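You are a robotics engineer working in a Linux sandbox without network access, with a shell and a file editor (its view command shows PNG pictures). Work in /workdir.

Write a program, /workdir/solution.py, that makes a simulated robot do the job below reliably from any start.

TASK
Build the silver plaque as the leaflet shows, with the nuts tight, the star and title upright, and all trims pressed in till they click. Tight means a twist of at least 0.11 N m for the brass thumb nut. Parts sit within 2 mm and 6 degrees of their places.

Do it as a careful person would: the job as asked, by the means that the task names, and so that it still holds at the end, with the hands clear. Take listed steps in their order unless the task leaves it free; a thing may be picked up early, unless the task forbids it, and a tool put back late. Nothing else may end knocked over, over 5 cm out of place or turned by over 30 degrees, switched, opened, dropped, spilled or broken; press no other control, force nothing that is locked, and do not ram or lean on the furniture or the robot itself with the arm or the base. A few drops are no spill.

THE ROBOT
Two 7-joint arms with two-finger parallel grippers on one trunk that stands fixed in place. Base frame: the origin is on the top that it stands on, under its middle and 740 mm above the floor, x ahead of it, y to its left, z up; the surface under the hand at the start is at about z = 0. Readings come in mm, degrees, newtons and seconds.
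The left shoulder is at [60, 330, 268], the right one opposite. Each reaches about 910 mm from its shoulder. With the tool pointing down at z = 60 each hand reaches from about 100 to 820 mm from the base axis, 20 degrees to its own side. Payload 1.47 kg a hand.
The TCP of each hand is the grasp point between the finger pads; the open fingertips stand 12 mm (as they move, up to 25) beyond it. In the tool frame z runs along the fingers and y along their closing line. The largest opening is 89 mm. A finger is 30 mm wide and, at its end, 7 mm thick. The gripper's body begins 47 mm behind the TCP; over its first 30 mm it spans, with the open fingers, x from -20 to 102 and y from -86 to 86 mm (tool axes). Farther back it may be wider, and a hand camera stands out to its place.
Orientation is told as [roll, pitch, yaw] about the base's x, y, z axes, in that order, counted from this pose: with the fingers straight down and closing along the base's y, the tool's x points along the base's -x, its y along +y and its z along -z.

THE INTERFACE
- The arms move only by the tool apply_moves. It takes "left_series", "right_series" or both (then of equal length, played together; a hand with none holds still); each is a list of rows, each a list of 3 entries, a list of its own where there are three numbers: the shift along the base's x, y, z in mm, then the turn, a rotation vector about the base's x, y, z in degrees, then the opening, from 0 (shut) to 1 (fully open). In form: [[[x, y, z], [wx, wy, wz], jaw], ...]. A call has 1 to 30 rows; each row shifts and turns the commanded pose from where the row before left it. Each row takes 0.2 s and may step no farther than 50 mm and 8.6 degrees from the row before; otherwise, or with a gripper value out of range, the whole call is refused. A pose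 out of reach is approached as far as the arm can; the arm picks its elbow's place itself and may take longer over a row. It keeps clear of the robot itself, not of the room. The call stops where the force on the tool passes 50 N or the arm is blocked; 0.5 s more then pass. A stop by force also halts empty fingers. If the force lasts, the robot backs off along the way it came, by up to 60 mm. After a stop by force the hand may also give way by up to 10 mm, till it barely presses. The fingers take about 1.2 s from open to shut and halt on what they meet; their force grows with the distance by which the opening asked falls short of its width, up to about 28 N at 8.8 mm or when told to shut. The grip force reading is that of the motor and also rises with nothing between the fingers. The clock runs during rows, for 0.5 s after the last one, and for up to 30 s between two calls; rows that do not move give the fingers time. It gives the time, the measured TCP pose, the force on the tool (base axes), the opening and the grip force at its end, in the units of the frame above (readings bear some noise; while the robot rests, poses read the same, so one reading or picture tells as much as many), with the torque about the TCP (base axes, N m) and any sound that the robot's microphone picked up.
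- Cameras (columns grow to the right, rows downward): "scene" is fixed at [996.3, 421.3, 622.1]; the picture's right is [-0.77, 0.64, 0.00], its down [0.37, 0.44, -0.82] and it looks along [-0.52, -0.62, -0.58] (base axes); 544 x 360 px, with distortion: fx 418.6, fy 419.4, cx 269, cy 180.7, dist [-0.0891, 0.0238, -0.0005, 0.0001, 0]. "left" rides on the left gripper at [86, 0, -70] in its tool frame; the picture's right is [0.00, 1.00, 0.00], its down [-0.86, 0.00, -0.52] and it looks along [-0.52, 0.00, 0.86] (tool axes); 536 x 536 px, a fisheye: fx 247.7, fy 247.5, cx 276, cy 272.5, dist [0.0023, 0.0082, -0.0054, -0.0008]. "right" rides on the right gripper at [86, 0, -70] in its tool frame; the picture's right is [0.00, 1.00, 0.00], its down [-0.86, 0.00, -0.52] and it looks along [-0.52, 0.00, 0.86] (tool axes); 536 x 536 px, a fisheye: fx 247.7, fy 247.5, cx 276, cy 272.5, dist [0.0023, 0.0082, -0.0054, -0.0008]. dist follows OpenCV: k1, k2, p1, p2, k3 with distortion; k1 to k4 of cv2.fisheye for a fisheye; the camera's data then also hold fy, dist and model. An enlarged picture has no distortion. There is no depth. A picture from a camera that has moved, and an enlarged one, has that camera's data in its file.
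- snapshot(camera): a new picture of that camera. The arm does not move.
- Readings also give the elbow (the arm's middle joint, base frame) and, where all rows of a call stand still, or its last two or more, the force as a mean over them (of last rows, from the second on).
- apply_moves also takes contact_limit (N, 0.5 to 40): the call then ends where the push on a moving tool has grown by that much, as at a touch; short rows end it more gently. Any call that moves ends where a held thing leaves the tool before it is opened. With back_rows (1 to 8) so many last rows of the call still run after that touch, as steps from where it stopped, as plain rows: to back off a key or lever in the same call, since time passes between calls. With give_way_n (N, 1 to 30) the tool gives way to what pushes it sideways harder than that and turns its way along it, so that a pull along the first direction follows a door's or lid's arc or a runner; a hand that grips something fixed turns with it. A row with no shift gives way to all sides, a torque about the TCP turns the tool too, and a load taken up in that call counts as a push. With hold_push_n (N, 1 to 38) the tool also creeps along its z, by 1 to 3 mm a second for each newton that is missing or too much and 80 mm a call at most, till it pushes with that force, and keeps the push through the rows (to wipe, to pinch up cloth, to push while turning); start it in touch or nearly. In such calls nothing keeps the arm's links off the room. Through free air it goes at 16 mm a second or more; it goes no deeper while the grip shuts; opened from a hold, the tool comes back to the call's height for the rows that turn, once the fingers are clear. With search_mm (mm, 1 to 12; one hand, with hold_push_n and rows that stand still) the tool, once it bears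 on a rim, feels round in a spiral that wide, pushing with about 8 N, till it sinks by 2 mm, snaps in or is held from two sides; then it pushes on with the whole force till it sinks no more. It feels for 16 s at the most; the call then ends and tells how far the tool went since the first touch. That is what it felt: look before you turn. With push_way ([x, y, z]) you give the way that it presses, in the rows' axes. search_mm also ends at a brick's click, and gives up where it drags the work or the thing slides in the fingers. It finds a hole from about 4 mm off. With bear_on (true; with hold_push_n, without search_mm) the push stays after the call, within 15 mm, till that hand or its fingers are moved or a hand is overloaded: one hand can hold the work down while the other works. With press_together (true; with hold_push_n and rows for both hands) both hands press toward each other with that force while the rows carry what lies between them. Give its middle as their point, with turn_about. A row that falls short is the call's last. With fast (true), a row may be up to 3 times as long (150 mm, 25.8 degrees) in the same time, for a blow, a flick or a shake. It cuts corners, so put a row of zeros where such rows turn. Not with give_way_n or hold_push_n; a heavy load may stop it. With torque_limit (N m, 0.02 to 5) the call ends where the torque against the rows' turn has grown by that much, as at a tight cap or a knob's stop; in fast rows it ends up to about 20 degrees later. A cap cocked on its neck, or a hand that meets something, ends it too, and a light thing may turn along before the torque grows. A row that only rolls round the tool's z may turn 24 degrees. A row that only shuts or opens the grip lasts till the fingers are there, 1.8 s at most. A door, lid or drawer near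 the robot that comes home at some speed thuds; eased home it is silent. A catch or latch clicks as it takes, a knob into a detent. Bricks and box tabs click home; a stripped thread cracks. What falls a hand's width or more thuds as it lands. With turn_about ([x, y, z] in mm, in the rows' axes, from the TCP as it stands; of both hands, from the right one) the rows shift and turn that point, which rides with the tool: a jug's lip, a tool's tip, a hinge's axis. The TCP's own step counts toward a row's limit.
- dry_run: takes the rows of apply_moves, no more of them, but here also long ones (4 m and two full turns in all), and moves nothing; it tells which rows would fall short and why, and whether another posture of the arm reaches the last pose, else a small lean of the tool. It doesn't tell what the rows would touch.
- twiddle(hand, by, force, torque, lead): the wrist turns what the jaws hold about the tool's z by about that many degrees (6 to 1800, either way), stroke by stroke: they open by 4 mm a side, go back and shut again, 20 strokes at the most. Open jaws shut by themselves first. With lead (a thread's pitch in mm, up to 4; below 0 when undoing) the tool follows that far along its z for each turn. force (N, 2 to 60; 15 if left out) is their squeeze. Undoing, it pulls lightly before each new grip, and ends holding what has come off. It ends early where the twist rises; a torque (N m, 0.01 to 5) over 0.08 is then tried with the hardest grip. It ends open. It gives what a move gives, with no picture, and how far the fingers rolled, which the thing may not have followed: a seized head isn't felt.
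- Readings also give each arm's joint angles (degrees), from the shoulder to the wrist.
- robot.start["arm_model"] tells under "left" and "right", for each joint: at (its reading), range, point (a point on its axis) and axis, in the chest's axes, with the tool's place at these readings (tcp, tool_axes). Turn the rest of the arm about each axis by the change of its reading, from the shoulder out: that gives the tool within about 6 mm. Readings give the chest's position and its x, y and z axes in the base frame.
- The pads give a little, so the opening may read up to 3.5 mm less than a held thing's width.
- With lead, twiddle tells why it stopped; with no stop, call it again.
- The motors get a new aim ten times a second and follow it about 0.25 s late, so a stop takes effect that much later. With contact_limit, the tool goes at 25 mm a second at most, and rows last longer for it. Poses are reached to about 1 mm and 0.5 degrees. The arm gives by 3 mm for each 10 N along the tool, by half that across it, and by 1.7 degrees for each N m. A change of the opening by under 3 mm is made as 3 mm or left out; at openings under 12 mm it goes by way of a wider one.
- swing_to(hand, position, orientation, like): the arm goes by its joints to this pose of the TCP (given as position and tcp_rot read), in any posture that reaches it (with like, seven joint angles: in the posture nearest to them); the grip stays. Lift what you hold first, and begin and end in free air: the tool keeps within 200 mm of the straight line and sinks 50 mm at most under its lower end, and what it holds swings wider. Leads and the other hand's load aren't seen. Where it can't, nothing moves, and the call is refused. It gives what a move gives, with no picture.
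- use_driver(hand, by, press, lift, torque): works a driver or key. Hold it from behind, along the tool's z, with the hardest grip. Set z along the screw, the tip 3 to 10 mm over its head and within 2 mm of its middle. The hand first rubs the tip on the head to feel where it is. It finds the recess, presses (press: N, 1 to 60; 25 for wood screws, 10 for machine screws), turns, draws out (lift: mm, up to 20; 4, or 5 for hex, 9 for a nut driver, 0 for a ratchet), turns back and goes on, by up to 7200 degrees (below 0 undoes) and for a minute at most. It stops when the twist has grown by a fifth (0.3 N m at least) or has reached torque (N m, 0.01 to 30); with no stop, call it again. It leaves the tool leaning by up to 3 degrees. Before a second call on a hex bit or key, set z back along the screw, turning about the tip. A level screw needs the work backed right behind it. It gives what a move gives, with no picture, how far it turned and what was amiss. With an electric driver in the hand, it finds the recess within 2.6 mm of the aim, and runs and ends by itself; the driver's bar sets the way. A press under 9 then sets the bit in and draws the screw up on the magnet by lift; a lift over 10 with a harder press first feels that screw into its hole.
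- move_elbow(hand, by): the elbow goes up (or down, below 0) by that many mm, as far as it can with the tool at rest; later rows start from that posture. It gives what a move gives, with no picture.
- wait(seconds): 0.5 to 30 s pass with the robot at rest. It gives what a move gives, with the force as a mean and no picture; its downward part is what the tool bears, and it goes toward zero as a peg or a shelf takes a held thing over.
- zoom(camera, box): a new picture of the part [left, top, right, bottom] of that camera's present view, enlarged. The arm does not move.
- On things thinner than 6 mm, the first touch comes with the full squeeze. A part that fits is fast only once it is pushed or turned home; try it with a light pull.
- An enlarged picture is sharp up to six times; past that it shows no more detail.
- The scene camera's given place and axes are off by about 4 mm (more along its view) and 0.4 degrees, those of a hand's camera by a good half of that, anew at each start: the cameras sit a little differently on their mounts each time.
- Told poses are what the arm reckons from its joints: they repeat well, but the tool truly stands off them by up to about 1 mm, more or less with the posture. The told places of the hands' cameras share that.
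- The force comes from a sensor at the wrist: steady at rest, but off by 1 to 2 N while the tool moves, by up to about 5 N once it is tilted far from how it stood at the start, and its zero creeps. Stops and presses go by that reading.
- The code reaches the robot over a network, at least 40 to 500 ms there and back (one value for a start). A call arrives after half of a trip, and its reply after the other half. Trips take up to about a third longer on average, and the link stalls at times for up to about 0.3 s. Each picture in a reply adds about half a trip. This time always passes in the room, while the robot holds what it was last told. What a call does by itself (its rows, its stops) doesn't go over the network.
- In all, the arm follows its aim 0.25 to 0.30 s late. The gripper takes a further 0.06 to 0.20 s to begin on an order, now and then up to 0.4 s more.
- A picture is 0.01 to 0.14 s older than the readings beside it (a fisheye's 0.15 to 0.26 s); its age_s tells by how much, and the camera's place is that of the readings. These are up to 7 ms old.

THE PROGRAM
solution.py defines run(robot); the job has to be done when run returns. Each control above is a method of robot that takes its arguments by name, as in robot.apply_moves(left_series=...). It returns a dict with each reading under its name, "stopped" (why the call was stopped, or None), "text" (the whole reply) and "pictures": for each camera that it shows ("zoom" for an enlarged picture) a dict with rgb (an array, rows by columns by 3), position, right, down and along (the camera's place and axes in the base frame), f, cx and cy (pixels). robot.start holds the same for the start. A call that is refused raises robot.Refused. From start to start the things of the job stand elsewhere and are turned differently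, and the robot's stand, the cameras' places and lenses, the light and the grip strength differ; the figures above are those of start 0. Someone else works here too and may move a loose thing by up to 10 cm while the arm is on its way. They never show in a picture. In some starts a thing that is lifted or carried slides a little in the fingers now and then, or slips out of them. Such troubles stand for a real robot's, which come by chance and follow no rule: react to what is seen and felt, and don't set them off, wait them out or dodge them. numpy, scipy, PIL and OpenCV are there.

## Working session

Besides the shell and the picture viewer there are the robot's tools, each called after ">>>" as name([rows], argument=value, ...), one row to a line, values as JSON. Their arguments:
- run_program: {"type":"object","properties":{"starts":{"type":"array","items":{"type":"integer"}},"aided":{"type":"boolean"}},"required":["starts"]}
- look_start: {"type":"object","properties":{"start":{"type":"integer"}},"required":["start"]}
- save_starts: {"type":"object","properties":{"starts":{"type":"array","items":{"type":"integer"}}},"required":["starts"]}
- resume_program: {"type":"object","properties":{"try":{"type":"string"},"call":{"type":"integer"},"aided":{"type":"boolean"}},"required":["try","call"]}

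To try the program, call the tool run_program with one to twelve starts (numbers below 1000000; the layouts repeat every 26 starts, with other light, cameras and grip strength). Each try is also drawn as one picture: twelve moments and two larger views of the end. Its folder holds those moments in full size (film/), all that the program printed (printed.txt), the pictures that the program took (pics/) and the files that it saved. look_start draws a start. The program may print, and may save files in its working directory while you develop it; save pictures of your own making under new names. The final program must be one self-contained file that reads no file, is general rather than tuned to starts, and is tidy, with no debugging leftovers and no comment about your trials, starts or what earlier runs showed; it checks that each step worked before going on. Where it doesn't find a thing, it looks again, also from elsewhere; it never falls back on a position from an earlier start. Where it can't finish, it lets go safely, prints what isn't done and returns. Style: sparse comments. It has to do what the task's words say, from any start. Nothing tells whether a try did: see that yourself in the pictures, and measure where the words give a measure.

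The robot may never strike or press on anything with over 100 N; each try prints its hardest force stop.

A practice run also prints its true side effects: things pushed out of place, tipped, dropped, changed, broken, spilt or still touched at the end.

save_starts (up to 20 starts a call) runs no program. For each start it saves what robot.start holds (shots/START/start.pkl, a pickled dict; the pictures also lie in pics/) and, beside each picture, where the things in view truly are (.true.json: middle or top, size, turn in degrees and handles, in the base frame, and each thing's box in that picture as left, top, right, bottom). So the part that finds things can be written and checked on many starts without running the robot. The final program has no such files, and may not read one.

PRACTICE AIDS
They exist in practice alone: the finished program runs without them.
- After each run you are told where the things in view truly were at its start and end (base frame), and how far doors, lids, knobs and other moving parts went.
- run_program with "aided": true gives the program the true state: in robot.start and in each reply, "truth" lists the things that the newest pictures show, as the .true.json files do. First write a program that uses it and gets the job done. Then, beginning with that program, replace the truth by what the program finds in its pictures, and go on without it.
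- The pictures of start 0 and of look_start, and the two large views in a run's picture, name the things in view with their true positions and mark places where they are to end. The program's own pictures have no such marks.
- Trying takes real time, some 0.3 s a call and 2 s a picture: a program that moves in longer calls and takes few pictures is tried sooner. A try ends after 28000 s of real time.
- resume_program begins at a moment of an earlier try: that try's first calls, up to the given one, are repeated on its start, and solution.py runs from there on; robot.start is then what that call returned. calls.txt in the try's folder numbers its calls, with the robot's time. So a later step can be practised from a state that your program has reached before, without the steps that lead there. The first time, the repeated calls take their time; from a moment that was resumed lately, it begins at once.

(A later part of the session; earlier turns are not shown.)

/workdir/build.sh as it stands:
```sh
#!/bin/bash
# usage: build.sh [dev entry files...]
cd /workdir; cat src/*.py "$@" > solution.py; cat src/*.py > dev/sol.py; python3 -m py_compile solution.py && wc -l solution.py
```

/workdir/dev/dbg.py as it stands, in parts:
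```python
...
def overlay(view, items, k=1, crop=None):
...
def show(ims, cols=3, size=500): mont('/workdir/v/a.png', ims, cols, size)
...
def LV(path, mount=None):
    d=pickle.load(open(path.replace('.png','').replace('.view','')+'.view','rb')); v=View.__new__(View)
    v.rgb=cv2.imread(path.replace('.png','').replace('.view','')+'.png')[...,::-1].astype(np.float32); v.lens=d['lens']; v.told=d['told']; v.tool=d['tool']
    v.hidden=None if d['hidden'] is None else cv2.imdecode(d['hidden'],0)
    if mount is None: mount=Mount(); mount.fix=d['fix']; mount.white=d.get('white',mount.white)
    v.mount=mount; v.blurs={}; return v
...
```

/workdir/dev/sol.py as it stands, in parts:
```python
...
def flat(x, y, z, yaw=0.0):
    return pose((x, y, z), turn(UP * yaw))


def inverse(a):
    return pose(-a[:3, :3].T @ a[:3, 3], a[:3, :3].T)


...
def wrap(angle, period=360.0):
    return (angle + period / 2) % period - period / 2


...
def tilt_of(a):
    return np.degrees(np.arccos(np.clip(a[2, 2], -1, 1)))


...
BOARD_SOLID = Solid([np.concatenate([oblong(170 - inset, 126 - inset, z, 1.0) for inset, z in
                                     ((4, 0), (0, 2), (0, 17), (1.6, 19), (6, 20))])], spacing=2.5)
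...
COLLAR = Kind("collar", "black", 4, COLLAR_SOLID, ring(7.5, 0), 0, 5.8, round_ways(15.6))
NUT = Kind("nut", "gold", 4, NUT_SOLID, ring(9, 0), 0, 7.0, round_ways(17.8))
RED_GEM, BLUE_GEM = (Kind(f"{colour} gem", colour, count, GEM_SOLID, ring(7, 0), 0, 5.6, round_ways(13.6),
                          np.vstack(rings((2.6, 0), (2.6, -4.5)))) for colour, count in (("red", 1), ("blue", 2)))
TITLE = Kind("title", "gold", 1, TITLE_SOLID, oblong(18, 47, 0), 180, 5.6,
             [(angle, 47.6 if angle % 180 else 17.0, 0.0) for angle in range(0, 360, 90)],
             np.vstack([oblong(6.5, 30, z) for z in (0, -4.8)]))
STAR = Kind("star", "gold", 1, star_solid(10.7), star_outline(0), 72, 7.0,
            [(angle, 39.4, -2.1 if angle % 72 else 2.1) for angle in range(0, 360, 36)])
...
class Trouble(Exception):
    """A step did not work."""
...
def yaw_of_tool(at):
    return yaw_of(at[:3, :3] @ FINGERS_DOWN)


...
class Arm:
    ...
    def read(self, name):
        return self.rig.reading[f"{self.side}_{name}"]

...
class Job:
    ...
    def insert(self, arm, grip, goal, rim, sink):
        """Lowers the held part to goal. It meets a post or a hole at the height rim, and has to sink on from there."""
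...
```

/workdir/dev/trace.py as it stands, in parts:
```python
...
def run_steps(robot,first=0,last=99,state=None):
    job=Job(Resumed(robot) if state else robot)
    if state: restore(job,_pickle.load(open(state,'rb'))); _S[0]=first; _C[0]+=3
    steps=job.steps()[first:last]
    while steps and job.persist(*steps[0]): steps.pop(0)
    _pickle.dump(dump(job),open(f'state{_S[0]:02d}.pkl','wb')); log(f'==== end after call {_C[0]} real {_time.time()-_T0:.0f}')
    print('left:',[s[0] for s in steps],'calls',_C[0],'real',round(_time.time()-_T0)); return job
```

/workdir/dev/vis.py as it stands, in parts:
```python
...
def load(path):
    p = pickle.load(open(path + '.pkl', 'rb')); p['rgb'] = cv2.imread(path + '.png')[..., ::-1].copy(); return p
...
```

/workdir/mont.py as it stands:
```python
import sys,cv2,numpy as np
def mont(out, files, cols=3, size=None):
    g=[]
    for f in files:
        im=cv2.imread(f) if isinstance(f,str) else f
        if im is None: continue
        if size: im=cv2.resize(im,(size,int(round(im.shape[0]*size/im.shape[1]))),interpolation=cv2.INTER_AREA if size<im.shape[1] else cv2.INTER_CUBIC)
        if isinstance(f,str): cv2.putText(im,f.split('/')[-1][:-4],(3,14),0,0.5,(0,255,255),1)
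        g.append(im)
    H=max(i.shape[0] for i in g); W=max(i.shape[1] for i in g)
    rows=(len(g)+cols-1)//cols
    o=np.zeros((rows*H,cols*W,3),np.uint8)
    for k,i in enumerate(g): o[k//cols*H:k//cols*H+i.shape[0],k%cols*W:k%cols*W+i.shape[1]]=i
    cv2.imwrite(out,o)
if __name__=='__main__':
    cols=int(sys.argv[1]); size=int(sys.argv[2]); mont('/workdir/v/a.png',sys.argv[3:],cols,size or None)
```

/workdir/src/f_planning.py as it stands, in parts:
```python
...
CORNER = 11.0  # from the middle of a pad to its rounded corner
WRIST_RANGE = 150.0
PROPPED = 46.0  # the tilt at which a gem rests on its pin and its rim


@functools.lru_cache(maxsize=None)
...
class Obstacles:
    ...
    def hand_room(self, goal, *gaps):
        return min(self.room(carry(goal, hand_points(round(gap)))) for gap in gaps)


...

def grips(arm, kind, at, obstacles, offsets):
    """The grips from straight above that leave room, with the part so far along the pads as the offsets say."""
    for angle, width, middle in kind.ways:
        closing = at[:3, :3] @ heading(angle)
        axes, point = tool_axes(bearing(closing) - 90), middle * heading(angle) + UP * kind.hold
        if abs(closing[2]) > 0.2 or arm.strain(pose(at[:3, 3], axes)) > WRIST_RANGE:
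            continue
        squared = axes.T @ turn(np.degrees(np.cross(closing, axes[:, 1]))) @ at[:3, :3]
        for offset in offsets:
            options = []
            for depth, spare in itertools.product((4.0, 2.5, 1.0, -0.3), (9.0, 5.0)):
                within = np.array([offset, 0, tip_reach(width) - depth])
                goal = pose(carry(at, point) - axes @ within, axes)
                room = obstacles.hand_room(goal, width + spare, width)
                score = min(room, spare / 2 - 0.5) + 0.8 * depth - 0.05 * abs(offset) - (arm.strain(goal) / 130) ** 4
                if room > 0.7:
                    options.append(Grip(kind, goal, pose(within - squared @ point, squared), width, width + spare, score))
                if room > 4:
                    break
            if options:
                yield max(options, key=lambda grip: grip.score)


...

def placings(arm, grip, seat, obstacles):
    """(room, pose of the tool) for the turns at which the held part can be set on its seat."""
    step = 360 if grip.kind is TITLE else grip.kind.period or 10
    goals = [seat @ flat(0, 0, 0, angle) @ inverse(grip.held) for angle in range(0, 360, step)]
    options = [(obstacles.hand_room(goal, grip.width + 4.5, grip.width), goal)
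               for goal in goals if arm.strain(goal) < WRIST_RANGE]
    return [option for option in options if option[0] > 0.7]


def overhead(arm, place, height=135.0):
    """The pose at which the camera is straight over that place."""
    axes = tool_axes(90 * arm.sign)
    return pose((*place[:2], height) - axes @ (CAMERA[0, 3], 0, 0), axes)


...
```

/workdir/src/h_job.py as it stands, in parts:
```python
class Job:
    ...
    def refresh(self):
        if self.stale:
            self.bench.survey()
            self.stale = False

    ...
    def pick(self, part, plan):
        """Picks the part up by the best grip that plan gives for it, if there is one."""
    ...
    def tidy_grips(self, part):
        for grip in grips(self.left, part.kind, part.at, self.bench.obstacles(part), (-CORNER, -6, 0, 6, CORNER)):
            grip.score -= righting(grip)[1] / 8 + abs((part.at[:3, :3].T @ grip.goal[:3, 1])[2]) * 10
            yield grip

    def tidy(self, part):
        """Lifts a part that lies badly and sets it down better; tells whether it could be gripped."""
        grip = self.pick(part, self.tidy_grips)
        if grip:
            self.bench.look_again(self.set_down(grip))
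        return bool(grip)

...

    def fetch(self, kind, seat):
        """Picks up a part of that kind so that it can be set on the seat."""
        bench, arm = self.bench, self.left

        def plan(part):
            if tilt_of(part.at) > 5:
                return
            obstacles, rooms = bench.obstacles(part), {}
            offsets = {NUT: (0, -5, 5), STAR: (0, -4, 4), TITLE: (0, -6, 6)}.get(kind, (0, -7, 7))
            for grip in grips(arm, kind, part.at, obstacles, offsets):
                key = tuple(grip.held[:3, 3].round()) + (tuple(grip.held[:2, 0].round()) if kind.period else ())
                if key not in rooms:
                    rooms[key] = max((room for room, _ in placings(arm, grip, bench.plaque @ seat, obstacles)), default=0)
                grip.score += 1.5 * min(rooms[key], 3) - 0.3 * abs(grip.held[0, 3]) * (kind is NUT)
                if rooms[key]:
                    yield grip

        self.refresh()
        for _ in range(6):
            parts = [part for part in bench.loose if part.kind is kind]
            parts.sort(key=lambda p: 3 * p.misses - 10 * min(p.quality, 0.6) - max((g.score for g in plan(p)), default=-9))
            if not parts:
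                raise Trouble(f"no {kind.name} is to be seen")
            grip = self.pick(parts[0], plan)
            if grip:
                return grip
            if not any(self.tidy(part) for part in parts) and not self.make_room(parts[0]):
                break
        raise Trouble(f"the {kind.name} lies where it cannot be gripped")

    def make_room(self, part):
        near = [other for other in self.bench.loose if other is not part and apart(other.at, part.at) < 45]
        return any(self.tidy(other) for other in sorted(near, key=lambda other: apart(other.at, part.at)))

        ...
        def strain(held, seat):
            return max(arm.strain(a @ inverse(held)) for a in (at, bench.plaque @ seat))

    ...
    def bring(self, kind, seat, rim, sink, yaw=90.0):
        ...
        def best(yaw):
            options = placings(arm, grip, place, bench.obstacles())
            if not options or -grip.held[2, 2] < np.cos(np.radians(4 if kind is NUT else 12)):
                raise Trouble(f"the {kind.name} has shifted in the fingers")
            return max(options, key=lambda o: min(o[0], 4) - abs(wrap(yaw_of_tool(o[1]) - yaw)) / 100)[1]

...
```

```bash
cd /workdir; python3 - <<'E'
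import re
p='src/h_job.py'; s=open(p).read()
old=s[s.index("    def fetch(self, kind, seat):"):s.index("    def make_room(self, part):")]
new='''    def fetch(self, kind, seat):
        """Picks up a part of that kind so that it can be set on the seat."""
        bench, arm = self.bench, self.left

        def plan(part):
            if tilt_of(part.at) > 5:
                return
            obstacles, eases = bench.obstacles(part), {}
            for grip in grips(arm, kind, part.at, obstacles, OFFSETS[kind], (4.0, 2.5, 1.0)):
                key = tuple(grip.held[:3, 3].round()) + (tuple(grip.held[:2, 0].round()) if kind.period else ())
                if key not in eases:
                    options = placings(arm, grip, bench.plaque @ seat, obstacles)
                    eases[key] = max((ease for ease, _ in options), default=None)
                if eases[key] is not None:
                    grip.score += 1.5 * eases[key] - 0.3 * abs(grip.held[0, 3]) * (kind is NUT)
                    yield grip

        self.refresh()
        for _ in range(5):
            parts = [part for part in bench.loose if part.kind is kind]
            parts.sort(key=lambda p: 3 * p.misses - 10 * min(p.quality, 0.6) - max((g.score for g in plan(p)), default=-9))
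            if not parts:
                raise Trouble(f"no {kind.name} is to be seen")
            grip = self.pick(parts[0], plan)
            if grip:
                return grip
            if not any(self.tidy(part) for part in parts) and not self.make_room(parts[0]):
                break
        raise Trouble(f"the {kind.name} lies where it cannot be gripped")

'''
s=s.replace(old,new)
s=s.replace("""self.bench.obstacles(part), (-CORNER, -6, 0, 6, CORNER)):
            grip.score""","""self.bench.obstacles(part),
                          (-CORNER, -6, 0, 6, CORNER), (4.0, 2.5, 1.0, -0.3)):
            grip.score""")
s=s.replace("key=lambda o: min(o[0], 4) - abs(wrap(yaw_of_tool(o[1]) - yaw)) / 100)[1]","key=lambda o: o[0] - abs(wrap(yaw_of_tool(o[1]) - yaw)) / 100)[1]")
open(p,'w').write(s)
p='src/f_planning.py'; s=open(p).read()
s=s.replace("def grips(arm, kind, at, obstacles, offsets):\n    \"\"\"The grips from straight above that leave room, with the part so far along the pads as the offsets say.\"\"\"",
"def grips(arm, kind, at, obstacles, offsets, depths):\n    \"\"\"The grips from straight above that leave room, with the part so far along and so far up the pads.\"\"\"")
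s=s.replace("itertools.product((4.0, 2.5, 1.0, -0.3), (9.0, 5.0))","itertools.product(depths, (9.0, 5.0))")
old=s[s.index("def placings("):s.index("def overhead(")]
new='''def placings(arm, grip, seat, obstacles):
    """(ease, pose of the tool) for the turns at which the held part can be set on its seat."""
    step = 360 if grip.kind is TITLE else grip.kind.period or 6
    goals = [seat @ flat(0, 0, 0, angle) @ inverse(grip.held) for angle in range(0, 360, step)]
    options = [(obstacles.hand_room(goal, grip.width + 4.5, grip.width), goal)
               for goal in goals if arm.strain(goal) < WRIST_RANGE]
    return [(min(room, 3.5) - (arm.strain(goal) / 130) ** 4, goal) for room, goal in options if room > 0.7]


'''
s=s.replace(old,new)
s=s.replace("PROPPED = 46.0  # the tilt at which a gem rests on its pin and its rim\n","""PROPPED = 46.0  # the tilt at which a gem rests on its pin and its rim
OFFSETS = {COLLAR: (0, -7, 7), NUT: (0, -5, 5), STAR: (0, -4, 4), TITLE: (0, -6, 6), RED_GEM: (-7, 7), BLUE_GEM: (-10, 10)}
""")
open(p,'w').write(s)
E
./build.sh; (timeout 500 python3 dev/mock.py 9 5 > /tmp/m9.txt 2>&1 &  timeout 500 python3 dev/mock.py 17 12 > /tmp/m17.txt 2>&1; wait); cat /tmp/m9.txt /tmp/m17.txt | awk '!s[$0]++' | grep -v 'take collar' | cut -c1-150 | head -120
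```

```text
1719 solution.py
  take blue gem tilt 180 [446. 151.  27.] yaw -165 held [-11.    0.   15.3] spare 5 score -9.8   tidied blue gem lean 65 yaw 124 left 115 -> 90 [487. 
  take blue gem tilt 90 [493. 195.  34.] yaw 124 held [-11.6   0.   20.9] spare 9 score 1.1   tidied blue gem lean 44 yaw 124 left 46 -> 46 [503. 203.
  take blue gem tilt 46 [508. 195.  36.] yaw 124 held [-10.    0.   24.8] spare 9 score 6.9   tidied blue gem lean 46 yaw 124 left 0 -> 0 [520. 200.  
  take blue gem tilt 180 [420. 202.  37.] yaw 150 held [-11.    0.   19.6] spare 9 score -13.1   tidied blue gem lean 65 yaw 124 left 115 -> 90 [487. 
  take blue gem tilt 90 [493. 212.  34.] yaw 124 held [-11.6   0.   20.9] spare 9 score -0.1   tidied blue gem lean 44 yaw 124 left 46 -> 46 [488. 220
  take blue gem tilt 46 [493. 212.  36.] yaw 124 held [-10.    0.   24.8] spare 9 score 5.7   tidied blue gem lean 46 yaw 124 left 0 -> 0 [490. 217.  
  take nut tilt 26 [335. 206.  31.] yaw 171 held [14.1  0.  27.3] spare 9 score 6.6   tidied nut lean 26 yaw 165 left 0 -> 0 [385. 336.   6.]
  take nut tilt 0 [388. 186.  35.] yaw 135 held [ 0.  0. 28.] spare 9 score 12.4   place yaw -156 room 6.1
  take nut tilt 0 [337. 343.  29.] yaw -180 held [ 5.  0. 28.] spare 9 score 10.6   place yaw -153 room 5.7
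  take nut tilt 0 [534. 158.  29.] yaw 90 held [-5.  0. 28.] spare 9 score 10.1   place yaw -141 room 5.7
  take nut tilt 0 [385. 336.  34.] yaw 149 held [ 0.  0. 28.] spare 9 score 12.4   place yaw -147 room 5.9
  take title tilt 1 [493. 394.  38.] yaw 51 held [-0.1  0.  26.6] spare 9 score 11.9   place yaw 93 room 7.5
  take red gem tilt 0 [586. 274.  37.] yaw 150 held [ 7.   0.  26.5] spare 9 score 12.0   place yaw -177 room 4.5
  take blue gem tilt 0 [527. 193.  37.] yaw 138 held [-10.    0.   26.5] spare 9 score 10.5   place yaw 45 room 2.7
  take blue gem tilt 0 [483. 224.  37.] yaw 138 held [10.   0.  26.5] spare 9 score 10.7   place yaw 141 room 2.7
  take star tilt 0 [393. 286.  33.] yaw 146 held [ 0.   2.1 26.8] spare 9 score 12.4   place yaw 57 room 4.1
layout 9 robot s 908 calls 427 cpu 147
  take nut tilt 87 [629. 209.  29.] yaw 172 held [-18.   -0.   21.4] spare 9 score 3.9   tidied nut lean 65 yaw 124 left 22 -> 0 [565. 202.   6.]
  take nut tilt 20 [334. 111.  30.] yaw 180 held [13.4 -0.  27.6] spare 9 score 6.6   tidied nut lean 20 yaw -175 left 0 -> 0 [505. 168.   6.]
  take nut tilt 0 [569. 107.  33.] yaw 135 held [ 0.  0. 28.] spare 9 score 12.4   place yaw -169 room 6.1
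  take nut tilt 0 [540.  54.  27.] yaw 90 held [ 0.  0. 28.] spare 9 score 12.4   place yaw -166 room 6.1
  take nut tilt 0 [565. 202.  34.] yaw 139 held [ 0.  0. 28.] spare 9 score 12.4   place yaw -157 room 6.1
  take nut tilt 0 [505. 168.  34.] yaw 130 held [ 0.  0. 28.] spare 9 score 12.4   place yaw -160 room 6.1
  take title tilt 0 [450. 250.  37.] yaw 90 held [-0.  -0.  26.6] spare 9 score 12.4   place yaw 92 room 8.0
  take red gem tilt 0 [515. 229.  36.] yaw 150 held [ 7.   0.  26.5] spare 9 score 12.0   place yaw -178 room 4.5
  take blue gem tilt 0 [386. 107.  36.] yaw 120 held [-10.    0.   26.5] spare 9 score 10.6   place yaw 44 room 2.7
  take blue gem tilt 0 [487. 142.  36.] yaw 75 held [10.   0.  26.5] spare 9 score 10.7   place yaw 137 room 2.8
  take star tilt 0 [390. 184.  32.] yaw 110 held [ 0.  -2.1 26.8] spare 9 score 12.4   place yaw 92 room 3.8
layout 5 robot s 868 calls 408 cpu 101
  take nut tilt 26 [625. 113.  30.] yaw -174 held [-14.1   0.   27.3] spare 9 score 6.6   tidied nut lean 26 yaw -155 left 0 -> 0 [535. 134.   6.]
  take star tilt 10 [330. 207.  30.] yaw -167 held [12.3 -2.1 26.7] spare 9 score 6.0   tidied star lean 10 yaw -175 left 0 -> 0 [385. 100.   6.]
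  take nut tilt 0 [565. 159.  33.] yaw 165 held [ 0.  0. 28.] spare 9 score 12.4   place yaw -149 room 5.9
  take nut tilt 0 [461.  58.  28.] yaw 90 held [-5.  0. 28.] spare 9 score 9.7   place yaw -152 room 5.7
  take nut tilt 0 [622. 180.  28.] yaw -180 held [-5.  0. 28.] spare 9 score 9.6   place yaw -164 room 5.9
  take nut tilt 0 [535. 134.  34.] yaw 129 held [ 0.  0. 28.] spare 9 score 12.4   place yaw -158 room 6.1
  take title tilt 0 [554. 277.  36.] yaw 117 held [-0.  -0.  26.6] spare 9 score 12.4   place yaw 94 room 7.7
  take red gem tilt 0 [396. 183.  36.] yaw 135 held [-7.   0.  26.5] spare 9 score 12.0   place yaw -179 room 3.7
  take blue gem tilt 0 [488. 125.  36.] yaw 105 held [10.   0.  26.5] spare 9 score 10.6   place yaw 49 room 2.8
  take blue gem tilt 0 [513.  56.  31.] yaw 90 held [-10.    0.   26.5] spare 9 score 10.8   place yaw 142 room 2.7
  take star tilt 0 [383.  99.  33.] yaw 113 held [ 0.  -2.1 26.8] spare 9 score 12.4   place yaw 58 room 4.1
layout 17 robot s 855 calls 387 cpu 146
  take star tilt 10 [333. 209.  30.] yaw 166 held [ 7.3  2.1 26.7] spare 9 score 6.4   tidied star lean 10 yaw 165 left 0 -> 0 [535. 217.   6.]
  take red gem tilt 90 [365. 429.  28.] yaw 80 held [-11.6  -0.   21. ] spare 9 score 0.9   tidied red gem lean 44 yaw 88 left 46 -> 46 [400. 374.  11
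  take red gem tilt 46 [400. 364.  36.] yaw 88 held [-10.   -0.   24.8] spare 9 score 6.8   tidied red gem lean 46 yaw 88 left 0 -> 0 [400. 370.  10.]
  take nut tilt 0 [552. 392.  34.] yaw 165 held [ 0.  0. 28.] spare 9 score 12.4   place yaw -161 room 6.1
  take nut tilt 0 [481. 300.  34.] yaw -180 held [ 0.  0. 28.] spare 9 score 12.3   place yaw -152 room 5.9
  take nut tilt 0 [483. 204.  34.] yaw -180 held [-5.  0. 28.] spare 9 score 10.7   place yaw -146 room 5.7
  take nut tilt 0 [528. 169.  31.] yaw 135 held [ 0.  0. 31.] spare 9 score 7.9   place yaw -155 room 18.5
  take title tilt 0 [410. 295.  37.] yaw -113 held [ 0.   0.  26.6] spare 9 score 12.1   place yaw 88 room 7.6
  take red gem tilt 0 [393. 371.  37.] yaw 168 held [ 7.   0.  26.5] spare 9 score 12.0   place yaw 175 room 3.7
  take blue gem tilt 0 [462. 156.  31.] yaw 90 held [-10.    0.   26.5] spare 9 score 10.7   place yaw 40 room 2.7
  take blue gem tilt 0 [409. 155.  30.] yaw -90 held [10.   0.  26.5] spare 9 score 9.3   place yaw 136 room 2.7
  take star tilt 0 [536. 219.  33.] yaw 165 held [ 0.   2.1 26.8] spare 9 score 12.4   place yaw 124 room 4.1
layout 12 robot s 855 calls 397 cpu 116
```

```bash
cd /workdir; cat > dev/r1.py <<'E'
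def run(robot): run_steps(robot,0,3)
E
./build.sh dev/trace.py dev/r1.py
```

```text
1798 solution.py
```

>>> run_program(starts=[9,5,23,12])

```text
start 9: the program ran to its end; ended at 769 s after 384 calls; force stops 0; side effects: none; picture: runs/018_start9/film.png
truly, at the start (base frame, mm): plaque back middle [465.0, 63.0, 31.0], turned 93.0 degrees; brown window card middle [391.0, -205.0, 17.0], turned 90.0 degrees; black window card middle [549.0, -319.0, 17.0], turned 90.0 degrees; blue window card middle [391.0, -91.0, 17.0], turned 90.0 degrees; red window card middle [549.0, -205.0, 17.0], turned 90.0 degrees; silver window card middle [391.0, -319.0, 17.0], turned 90.0 degrees; mirror tile middle [549.0, -91.0, 16.0], turned 90.0 degrees; black collar middle [404.0, 221.0, 10.0], turned -98.0 degrees; black collar middle [540.0, 232.0, 10.0], turned -160.0 degrees; black collar middle [596.0, 362.0, 10.0], turned -20.0 degrees; black collar middle [533.0, 314.0, 10.0], turned 173.0 degrees; brass thumb nut middle [535.0, 163.0, 8.0], turned -95.0 degrees; brass thumb nut middle [388.0, 187.0, 14.0], turned -1.0 degrees; brass thumb nut middle [343.0, 344.0, 8.0], turned 161.0 degrees; brass thumb nut middle [346.0, 205.0, 11.0], turned 139.0 degrees; blue gem stud middle [436.0, 149.0, 8.0], turned 137.0 degrees
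truly, at the end (base frame, mm): plaque back middle [465.0, 63.0, 31.0], turned 93.0 degrees; brown window card middle [391.0, -205.0, 17.0], turned 90.0 degrees; black window card middle [549.0, -319.0, 17.0], turned 90.0 degrees; blue window card middle [391.0, -91.0, 17.0], turned 90.0 degrees; red window card middle [549.0, -205.0, 17.0], turned 90.0 degrees; silver window card middle [391.0, -319.0, 17.0], turned 90.0 degrees; mirror tile middle [549.0, -91.0, 16.0], turned 90.0 degrees; black collar middle [404.0, 221.0, 10.0], turned -98.0 degrees; black collar middle [540.0, 232.0, 10.0], turned -160.0 degrees; black collar middle [596.0, 362.0, 10.0], turned -20.0 degrees; black collar middle [533.0, 314.0, 10.0], turned 173.0 degrees; brass thumb nut middle [535.0, 163.0, 8.0], turned -95.0 degrees; brass thumb nut middle [388.0, 187.0, 14.0], turned -1.0 degrees; brass thumb nut middle [343.0, 344.0, 8.0], turned 161.0 degrees; brass thumb nut middle [383.0, 338.0, 14.0], turned 138.0 degrees; blue gem stud middle [493.0, 231.0, 14.0], turned 66.0 degrees
setting the small parts upright: the left hand is caught
setting the small parts upright: the fingers missed the blue gem
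setting the small parts upright: the fingers missed the blue gem
setting the small parts upright: the fingers missed the blue gem
left: [] calls 384 real 794

start 5: the program ran to its end; ended at 411 s after 254 calls; force stops 0; side effects: none; picture: runs/018_start5/film.png
truly, at the start (base frame, mm): plaque back middle [405.0, -42.0, 31.0], turned 92.0 degrees; brown window card middle [391.0, -305.0, 17.0], turned 90.0 degrees; black window card middle [549.0, -419.0, 17.0], turned 90.0 degrees; blue window card middle [391.0, -191.0, 17.0], turned 90.0 degrees; red window card middle [549.0, -305.0, 17.0], turned 90.0 degrees; silver window card middle [391.0, -419.0, 17.0], turned 90.0 degrees; mirror tile middle [549.0, -191.0, 16.0], turned 90.0 degrees; black collar middle [391.0, 67.0, 4.0], turned 77.0 degrees; black collar middle [427.0, 69.0, 7.0], turned -132.0 degrees; black collar middle [345.0, 276.0, 7.0], turned -97.0 degrees; black collar middle [575.0, 286.0, 10.0], turned -166.0 degrees; brass thumb nut middle [569.0, 107.0, 14.0], turned 20.0 degrees; brass thumb nut middle [540.0, 54.0, 8.0], turned -160.0 degrees; brass thumb nut middle [345.0, 111.0, 11.0], turned -133.0 degrees; brass thumb nut middle [619.0, 210.0, 9.0], turned 79.0 degrees; blue gem stud middle [381.0, 116.0, 14.0], turned -178.0 degrees
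truly, at the end (base frame, mm): plaque back middle [405.0, -42.0, 31.0], turned 92.0 degrees; brown window card middle [391.0, -305.0, 17.0], turned 90.0 degrees; black window card middle [549.0, -419.0, 17.0], turned 90.0 degrees; blue window card middle [391.0, -191.0, 17.0], turned 90.0 degrees; red window card middle [549.0, -305.0, 17.0], turned 90.0 degrees; silver window card middle [391.0, -419.0, 17.0], turned 90.0 degrees; mirror tile middle [549.0, -191.0, 16.0], turned 90.0 degrees; black collar middle [391.0, 67.0, 4.0], turned 77.0 degrees; black collar middle [533.0, 189.0, 10.0], turned -148.0 degrees; black collar middle [385.0, 254.0, 10.0], turned 174.0 degrees; black collar middle [575.0, 286.0, 10.0], turned -166.0 degrees; brass thumb nut middle [569.0, 107.0, 14.0], turned 20.0 degrees; brass thumb nut middle [540.0, 54.0, 8.0], turned -160.0 degrees; brass thumb nut middle [331.0, 168.0, 8.0], turned -119.0 degrees; brass thumb nut middle [562.0, 171.0, 14.0], turned -34.0 degrees; blue gem stud middle [381.0, 116.0, 14.0], turned -178.0 degrees
setting the small parts upright: the fingers missed the nut
setting the small parts upright: the left hand did not get to [504. 100.  57.]
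left: [] calls 254 real 481

start 23: the program ran to its end; ended at 400 s after 218 calls; force stops 0; side effects: none; picture: runs/018_start23/film.png
truly, at the start (base frame, mm): plaque back middle [462.0, 16.0, 31.0], turned 92.0 degrees; brown window card middle [391.0, -255.0, 17.0], turned 90.0 degrees; black window card middle [549.0, -369.0, 17.0], turned 90.0 degrees; blue window card middle [391.0, -141.0, 17.0], turned 90.0 degrees; red window card middle [549.0, -255.0, 17.0], turned 90.0 degrees; silver window card middle [391.0, -369.0, 17.0], turned 90.0 degrees; mirror tile middle [549.0, -141.0, 16.0], turned 90.0 degrees; black collar middle [513.0, 156.0, 10.0], turned 15.0 degrees; black collar middle [545.0, 156.0, 10.0], turned 83.0 degrees; black collar middle [505.0, 389.0, 4.0], turned 41.0 degrees; black collar middle [510.0, 331.0, 10.0], turned -104.0 degrees; brass thumb nut middle [492.0, 110.0, 8.0], turned 132.0 degrees; brass thumb nut middle [414.0, 111.0, 9.0], turned -174.0 degrees; brass thumb nut middle [536.0, 240.0, 14.0], turned -42.0 degrees; brass thumb nut middle [489.0, 288.0, 14.0], turned 2.0 degrees; blue gem stud middle [358.0, 160.0, 14.0], turned 93.0 degrees
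truly, at the end (base frame, mm): plaque back middle [462.0, 16.0, 31.0], turned 92.0 degrees; brown window card middle [391.0, -255.0, 17.0], turned 90.0 degrees; black window card middle [549.0, -369.0, 17.0], turned 90.0 degrees; blue window card middle [391.0, -141.0, 17.0], turned 90.0 degrees; red window card middle [549.0, -255.0, 17.0], turned 90.0 degrees; silver window card middle [391.0, -369.0, 17.0], turned 90.0 degrees; mirror tile middle [549.0, -141.0, 16.0], turned 90.0 degrees; black collar middle [513.0, 156.0, 10.0], turned 15.0 degrees; black collar middle [545.0, 156.0, 10.0], turned 83.0 degrees; black collar middle [505.0, 389.0, 4.0], turned 41.0 degrees; black collar middle [510.0, 331.0, 10.0], turned -104.0 degrees; brass thumb nut middle [492.0, 110.0, 8.0], turned 132.0 degrees; brass thumb nut middle [401.0, 171.0, 14.0], turned -158.0 degrees; brass thumb nut middle [536.0, 240.0, 14.0], turned -42.0 degrees; brass thumb nut middle [489.0, 288.0, 14.0], turned 2.0 degrees; blue gem stud middle [358.0, 160.0, 14.0], turned 93.0 degrees
left: [] calls 218 real 457

start 12: the program ran to its end; ended at 162 s after 101 calls; force stops 0; side effects: none; picture: runs/018_start12/film.png
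truly, at the start (base frame, mm): plaque back middle [404.0, 71.0, 31.0], turned 88.0 degrees; brown window card middle [391.0, -205.0, 17.0], turned 90.0 degrees; black window card middle [549.0, -319.0, 17.0], turned 90.0 degrees; blue window card middle [391.0, -91.0, 17.0], turned 90.0 degrees; red window card middle [549.0, -205.0, 17.0], turned 90.0 degrees; silver window card middle [391.0, -319.0, 17.0], turned 90.0 degrees; mirror tile middle [549.0, -91.0, 16.0], turned 90.0 degrees; black collar middle [414.0, 222.0, 10.0], turned -118.0 degrees; black collar middle [493.0, 245.0, 10.0], turned -98.0 degrees; black collar middle [369.0, 344.0, 10.0], turned 20.0 degrees; black collar middle [585.0, 174.0, 8.0], turned 56.0 degrees; brass thumb nut middle [527.0, 169.0, 8.0], turned -62.0 degrees; brass thumb nut middle [477.0, 204.0, 14.0], turned 67.0 degrees; brass thumb nut middle [551.0, 391.0, 14.0], turned 108.0 degrees; brass thumb nut middle [480.0, 300.0, 14.0], turned 64.0 degrees; blue gem stud middle [461.0, 166.0, 8.0], turned -102.0 degrees
truly, at the end (base frame, mm): plaque back middle [404.0, 71.0, 31.0], turned 88.0 degrees; brown window card middle [391.0, -205.0, 17.0], turned 90.0 degrees; black window card middle [549.0, -319.0, 17.0], turned 90.0 degrees; blue window card middle [391.0, -91.0, 17.0], turned 90.0 degrees; red window card middle [549.0, -205.0, 17.0], turned 90.0 degrees; silver window card middle [391.0, -319.0, 17.0], turned 90.0 degrees; mirror tile middle [549.0, -91.0, 16.0], turned 90.0 degrees; black collar middle [414.0, 222.0, 10.0], turned -118.0 degrees; black collar middle [493.0, 245.0, 10.0], turned -98.0 degrees; black collar middle [369.0, 344.0, 10.0], turned 20.0 degrees; black collar middle [585.0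, 174.0, 8.0], turned 56.0 degrees; brass thumb nut middle [527.0, 169.0, 8.0], turned -62.0 degrees; brass thumb nut middle [477.0, 204.0, 14.0], turned 67.0 degrees; brass thumb nut middle [551.0, 391.0, 14.0], turned 108.0 degrees; brass thumb nut middle [480.0, 300.0, 14.0], turned 64.0 degrees; blue gem stud middle [461.0, 166.0, 8.0], turned -102.0 degrees
finding the parts: the plaque back is not to be seen
finding the parts: the plaque back is not to be seen
finding the parts: the plaque back is not to be seen
finding the parts: the plaque back is not to be seen
finding the parts: the plaque back is not to be seen
left: ['finding the parts', 'setting the small parts upright', 'readying the right hand'] calls 101 real 217
```

```bash
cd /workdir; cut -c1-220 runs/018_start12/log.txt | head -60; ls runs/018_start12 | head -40
```

```text
==== step 0 finding the parts after call 0 real 0
#1 3s r go<travel<overview 12 [470.3, -386.7, 270.0] [0.1, 0.2, -89.9] F [0.1, 0.3, -0.4] Tz -0.01 gap 88.8 0.0 j7 -94.9 
   pic 001_overview
#3 14s r go<travel<park 6 [449.8, -600.0, 270.3] [-0.3, 0.0, -89.9] F [0.1, 0.1, -0.2] Tz -0.01 gap 88.8 0.0 j7 -124.6 
   pic 002_overviews
   pic 003_overviews
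#6 22s l go<travel<fit_plaque 12 [403.7, 154.6, 133.9] [0.0, 0.1, 89.9] F [0.0, 0.0, 0.1] Tz 0.0 gap 36.0 0.0 j7 -53.3 
   pic 004_fit_plaque
   fit fit_plaque<see_plaque<find_parts [405.88  72.27   0.  ] tilt 0 yaw 177.6 d [1.88 4.47 0.   0.   0.   0.64] q 0.45
#8 24s l go<travel<fit_plaque 2 [403.6, 125.6, 134.3] [0.0, 0.0, 89.9] F [0.0, 0.1, 0.1] Tz 0.0 gap 36.0 0.1 j7 -53.0 
   pic 005_fit_plaque
   fit fit_plaque<see_plaque<find_parts [404.81  46.3    0.  ] tilt 0 yaw -2.4 d [ 0.81  6.5   0.    0.    0.   -2.39] q 0.17
#10 27s l go<travel<overview 8 [469.2, 386.9, 269.9] [0.0, 0.1, 89.9] F [0.2, -0.2, 0.2] Tz 0.0 gap 36.0 0.0 j7 -76.3 
   pic 006_overview
#12 31s l go<travel<overview 7 [469.4, 135.7, 270.1] [0.0, 0.0, 89.9] F [0.3, -0.1, 0.2] Tz 0.0 gap 36.0 0.1 j7 -59.5 
   pic 007_overview
#14 34s l go<travel<fit_plaque 5 [407.1, 156.3, 134.7] [0.0, 0.0, 89.9] F [0.2, -0.2, 0.2] Tz 0.01 gap 36.0 0.0 j7 -54.1 
   pic 008_fit_plaque
   fit fit_plaque<see_plaque<find_parts [405.92  72.24   0.  ] tilt 0 yaw 177.7 d [-2.08  2.34  0.    0.    0.    0.66] q 0.43
#16 36s l go<travel<fit_plaque 2 [405.1, 121.8, 134.9] [0.0, -0.1, 90.0] F [0.2, -0.1, 0.2] Tz 0.0 gap 36.0 0.0 j7 -53.2 
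   pic 009_fit_plaque
   fit fit_plaque<see_plaque<find_parts [405.28  46.13   0.  ] tilt 0 yaw -2.5 d [-0.72 10.23  0.    0.    0.   -2.46] q 0.18
#18 39s l go<travel<overview 6 [539.8, -14.0, 269.0] [0.0, -0.2, 90.0] F [0.4, -0.1, 0.0] Tz -0.01 gap 36.0 0.0 j7 -66.5 
   pic 010_overview
#20 43s l go<travel<fit_plaque 7 [408.9, 157.5, 135.1] [0.0, -0.1, 90.0] F [0.2, 0.0, 0.2] Tz 0.0 gap 36.0 0.1 j7 -53.3 
   pic 011_fit_plaque
   fit fit_plaque<see_plaque<find_parts [406.01  72.43   0.  ] tilt 0 yaw 177.7 d [-3.99  0.93  0.    0.    0.    0.67] q 0.43
#22 45s l go<travel<fit_plaque 2 [374.1, 154.1, 135.4] [0.0, -0.1, 90.0] F [0.4, -0.2, 0.2] Tz -0.01 gap 36.0 0.1 j7 -46.1 
   pic 012_fit_plaque
   fit fit_plaque<see_plaque<find_parts [379.16  73.27   0.  ] tilt 0 yaw -2.3 d [ 5.16  5.77  0.    0.    0.   -5.3 ] q 0.23
#24 48s l go<travel<overview 9 [419.7, 486.1, 270.7] [0.0, -0.1, 90.0] F [0.4, -0.3, -0.1] Tz -0.01 gap 36.0 0.1 j7 -82.5 
   pic 013_overview
!!!! TROUBLE the plaque back is not to be seen ['find_parts', 'see_plaque']
#26 51s r go<travel<park 2 [449.8, -599.6, 270.0] [-0.3, 0.0, -89.9] F [0.0, 0.2, -0.3] Tz 0.0 gap 88.8 0.1 j7 -124.5 
   pic 014_overviews
#28 54s l go<travel<overview 4 [470.0, 385.1, 270.5] [0.0, -0.2, 90.0] F [0.3, 0.1, 0.0] Tz 0.0 gap 36.0 0.1 j7 -74.2 
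   pic 015_overview
#30 58s l go<travel<overview 7 [470.0, 135.4, 269.9] [0.1, 0.3, 90.0] F [0.2, -0.1, 0.1] Tz 0.0 gap 36.0 0.0 j7 -59.1 
   pic 016_overview
#32 61s l go<travel<fit_plaque 5 [407.9, 156.4, 135.0] [0.1, 0.2, 90.0] F [0.1, -0.3, 0.5] Tz 0.0 gap 36.0 0.0 j7 -52.6 
   pic 017_fit_plaque
   fit fit_plaque<see_plaque<find_parts [406.3   72.45   0.  ] tilt 0 yaw 177.7 d [-1.7   2.45  0.    0.    0.    0.65] q 0.44
#34 63s l go<travel<fit_plaque 2 [406.2, 121.8, 135.5] [0.1, 0.2, 90.0] F [0.6, 0.1, 0.2] Tz 0.0 gap 36.0 0.1 j7 -52.3 
   pic 018_fit_plaque
   fit fit_plaque<see_plaque<find_parts [405.1   45.64   0.  ] tilt 0 yaw -2.3 d [-0.9   9.64  0.    0.    0.   -2.31] q 0.17
#36 66s l go<travel<overview 6 [539.5, -14.0, 269.7] [-0.1, -0.2, 90.1] F [0.1, 0.0, 0.2] Tz -0.01 gap 36.0 0.1 j7 -67.7 
   pic 019_overview
#38 70s l go<travel<fit_plaque 7 [409.9, 158.0, 135.4] [-0.2, 0.0, 90.1] F [0.3, 0.1, 0.0] Tz 0.0 gap 36.0 0.0 j7 -51.5 
   pic 020_fit_plaque
   fit fit_plaque<see_plaque<find_parts [406.2   72.58   0.  ] tilt 0 yaw 177.7 d [-3.8   0.48  0.    0.    0.    0.67] q 0.43
#40 72s l go<travel<fit_plaque 2 [374.3, 154.5, 135.2] [-0.2, -0.1, 90.2] F [0.2, -0.2, 0.3] Tz 0.0 gap 36.0 0.2 j7 -44.2 
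   pic 021_fit_plaque
   fit fit_plaque<see_plaque<find_parts [373.29  73.48  -0.  ] tilt 0 yaw -2.3 d [-0.71  5.38 -0.    0.    0.   -5.34] q 0.22
#42 75s l go<travel<overview 9 [420.0, 486.7, 270.7] [-0.1, 0.0, 90.2] F [0.2, -0.4, 0.1] Tz 0.0 gap 36.0 0.0 j7 -80.3 
   pic 022_overview
!!!! TROUBLE the plaque back is not to be seen ['find_parts', 'see_plaque']
#44 78s r go<travel<park 2 [449.7, -599.6, 270.0] [-0.3, 0.0, -89.9] F [0.4, 0.2, -0.4] Tz -0.01 gap 88.8 0.0 j7 -124.5 
   pic 023_overviews
#46 81s l go<travel<overview 4 [470.5, 386.0, 270.3] [0.1, -0.3, 89.7] F [0.4, -0.2, 0.0] Tz -0.01 gap 36.0 0.1 j7 -72.1 
   pic 024_overview
001_overview.png
001_overview.view
002_overviews.png
002_overviews.view
003_overviews.png
003_overviews.view
004_fit_plaque.png
004_fit_plaque.view
005_fit_plaque.png
005_fit_plaque.view
006_overview.png
006_overview.view
007_overview.png
007_overview.view
008_fit_plaque.png
008_fit_plaque.view
009_fit_plaque.png
009_fit_plaque.view
010_overview.png
010_overview.view
011_fit_plaque.png
011_fit_plaque.view
012_fit_plaque.png
012_fit_plaque.view
013_overview.png
013_overview.view
014_overviews.png
014_overviews.view
015_overview.png
015_overview.view
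016_overview.png
016_overview.view
017_fit_plaque.png
017_fit_plaque.view
018_fit_plaque.png
018_fit_plaque.view
019_overview.png
019_overview.view
020_fit_plaque.png
020_fit_plaque.view
```

```bash
cd /workdir; cat > dev/fv.py <<'E'
"""overlay logged fits: fv.py run picno [picno...]"""
import sys; sys.path.insert(0,'/workdir/dev')
from dbg import *
def allpk(f):
    out=[]
    with open(f,'rb') as h:
        while True:
            try: out.append(pickle.load(h))
            except EOFError: return out
def pic(run,n): return glob.glob(f'/workdir/runs/{run}/{n:03d}_*.view')[0]
E
cat > /tmp/a.py <<'E'
import sys; sys.path.insert(0,'/workdir/dev')
from fv import *
ims=[]
for run in ('018_start12','018_start9','018_start5','018_start23'):
    F=[f for f in allpk(f'/workdir/runs/{run}/fits.pkl') if f[1].startswith('fit_plaque')]
    n,w,g,at,q=F[0]; print(run,n,q,[round(f[4],2) for f in F if f[3][2,3]<1][:12])
    ims.append(overlay(LV(pic(run,n)),[(BOARD_SOLID,at)],1))
show(ims,2,700)
E
python3 /tmp/a.py
```

```text
018_start12 4 0.44774745637077945 [0.45, 0.17, 0.43, 0.18, 0.43, 0.23, 0.44, 0.17, 0.43, 0.22, 0.44, 0.17]
018_start9 4 0.4478952457761115 [0.45, 0.1, 0.45, 0.17, 0.16, 0.42, 0.42, 0.39, 0.42, 0.39, 0.46, 0.11]
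018_start5 4 0.7896567936387364 [0.79, 0.13, 0.41, 0.87, 0.32, 0.17]
018_start23 4 0.4928687476663411 [0.49, 0.15, 0.44, 0.68, 0.42, 0.07]
```

View /workdir/v/a.png

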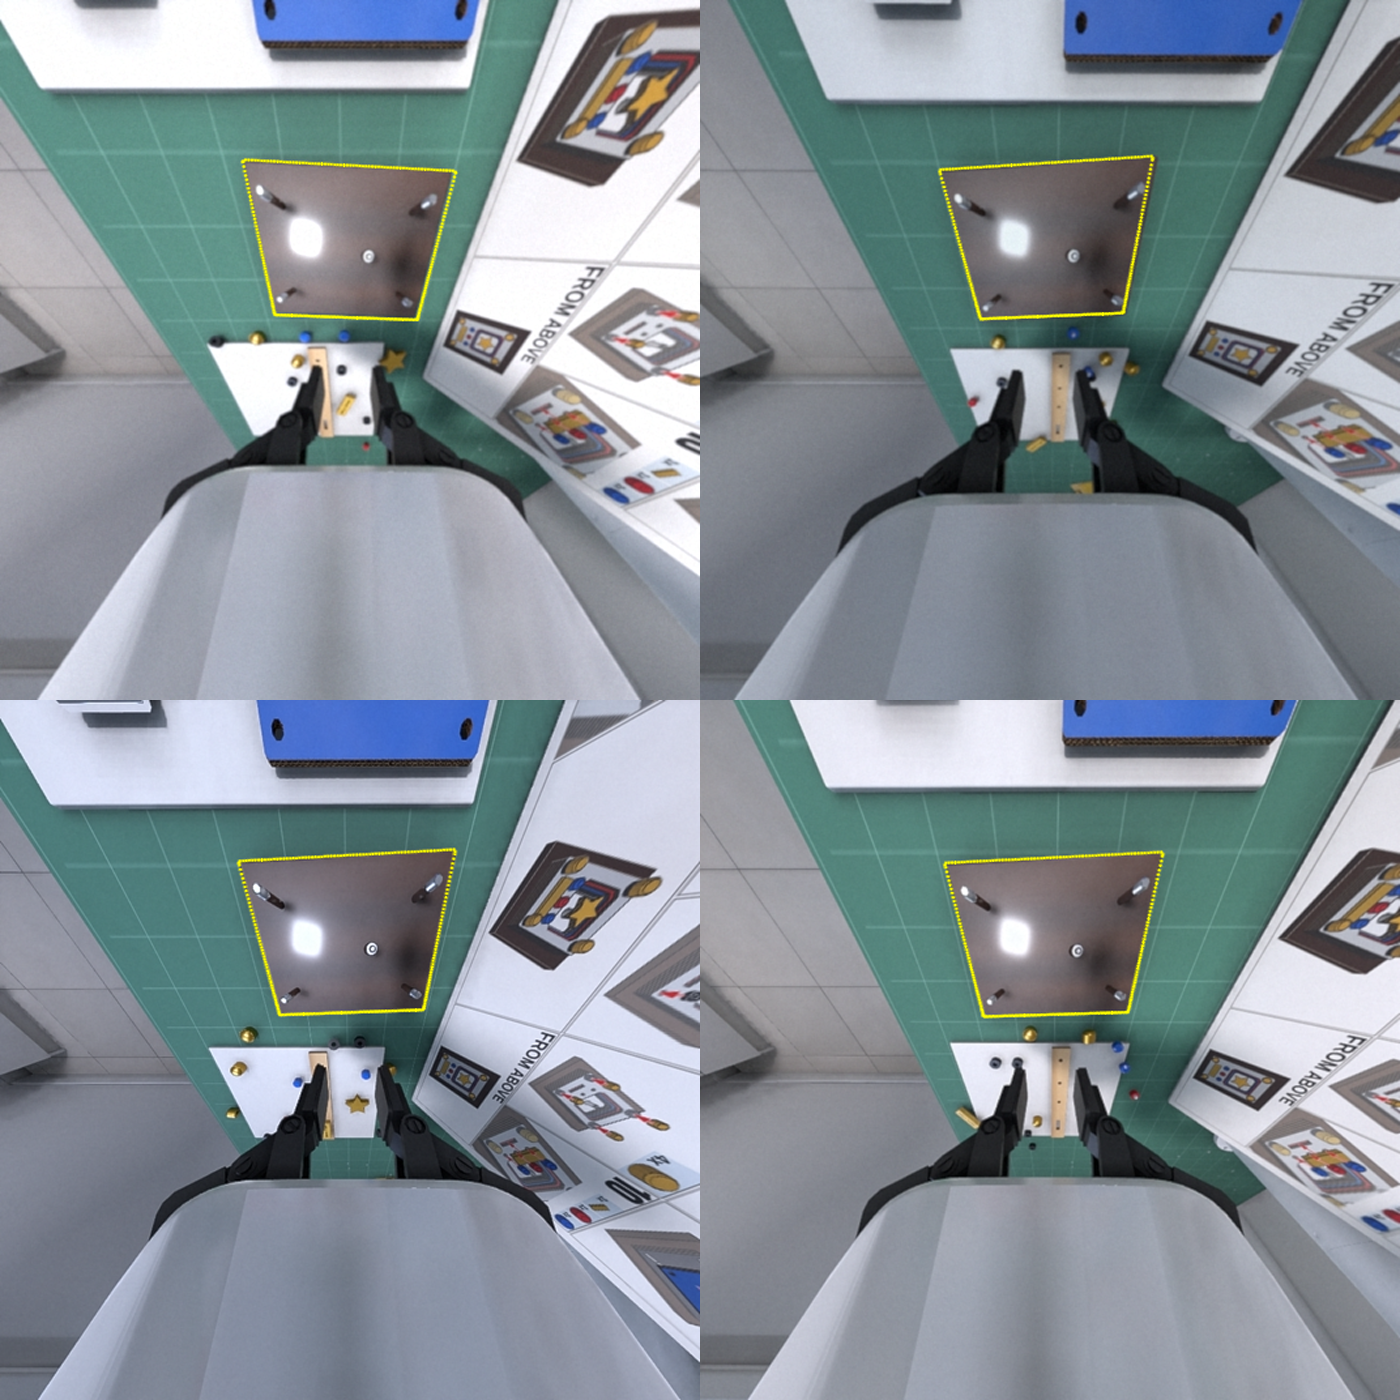

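```bash
cd /workdir; cat > /tmp/a.py <<'E'
import sys; sys.path.insert(0,'/workdir/dev')
from fv import *
run='018_start12'
import subprocess
print(subprocess.run(f'grep -m6 zoom runs/{run}/calls.txt | cut -c1-200',shell=True,capture_output=True,text=True).stdout)
for n in (1,4,5,8):
    v=LV(pic(run,n)); print(v.rgb.shape,v.lens)
print(LV(pic(run,2)).lens)
E
python3 /tmp/a.py; ls runs/018_start12/pics | head -8; cat runs/018_start12/pics/*zoom.json | head -c 900
```

```text
7 22.0 s zoom
9 23.9 s zoom
15 34.5 s zoom
17 36.4 s zoom
21 43.0 s zoom
23 45.0 s zoom

(536, 536, 3) {'f': 247.7, 'fy': 247.5, 'cx': 276.0, 'cy': 272.5, 'dist': array([ 0.  ,  0.01, -0.01, -0.  ]), 'model': 'fisheye'}
(536, 536, 3) {'f': 125.0, 'fy': None, 'cx': 267.8, 'cy': 267.8, 'dist': None, 'model': None}
(536, 536, 3) {'f': 125.0, 'fy': None, 'cx': 267.8, 'cy': 267.8, 'dist': None, 'model': None}
(536, 536, 3) {'f': 125.0, 'fy': None, 'cx': 267.8, 'cy': 267.8, 'dist': None, 'model': None}
{'f': 247.7, 'fy': 247.5, 'cx': 276.0, 'cy': 272.5, 'dist': array([ 0.  ,  0.01, -0.01, -0.  ]), 'model': 'fisheye'}
000_left.json
000_left.png
000_right.json
000_right.png
000_scene.json
000_scene.png
002_right.json
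002_right.png
{"position": [403.5, 68.4, 204.3], "right": [-1.0, 0.0044, -0.0009], "down": [0.0033, 0.8565, 0.5161], "along": [0.0031, 0.5161, -0.8566], "f": 125.0, "cx": 267.8, "cy": 267.8, "age_s": 0.207}{"position": [403.8, 39.8, 204.0], "right": [-1.0, 0.0028, -0.0003], "down": [0.0022, 0.8557, 0.5174], "along": [0.0017, 0.5174, -0.8557], "f": 125.0, "cx": 267.8, "cy": 267.8, "age_s": 0.208}{"position": [407.0, 70.2, 204.7], "right": [-1.0, 0.0031, -0.0006], "down": [0.0023, 0.8561, 0.5168], "along": [0.0021, 0.5168, -0.8561], "f": 125.0, "cx": 267.8, "cy": 267.8, "age_s": 0.217}{"position": [405.8, 35.6, 204.5], "right": [-1.0, 0.0017, -0.0005], "down": [0.0011, 0.8544, 0.5196], "along": [0.0013, 0.5196, -0.8544], "f": 125.0, "cx": 267.8, "cy": 267.8, "age_s": 0.218}{"position": [409.5, 71.1, 205.2], "right": [-1.0, 0.0012, -0.0002], "down": [0.0009, 0.8546, 0.5192], "along": [0.0007, 0.5192, -0.
```

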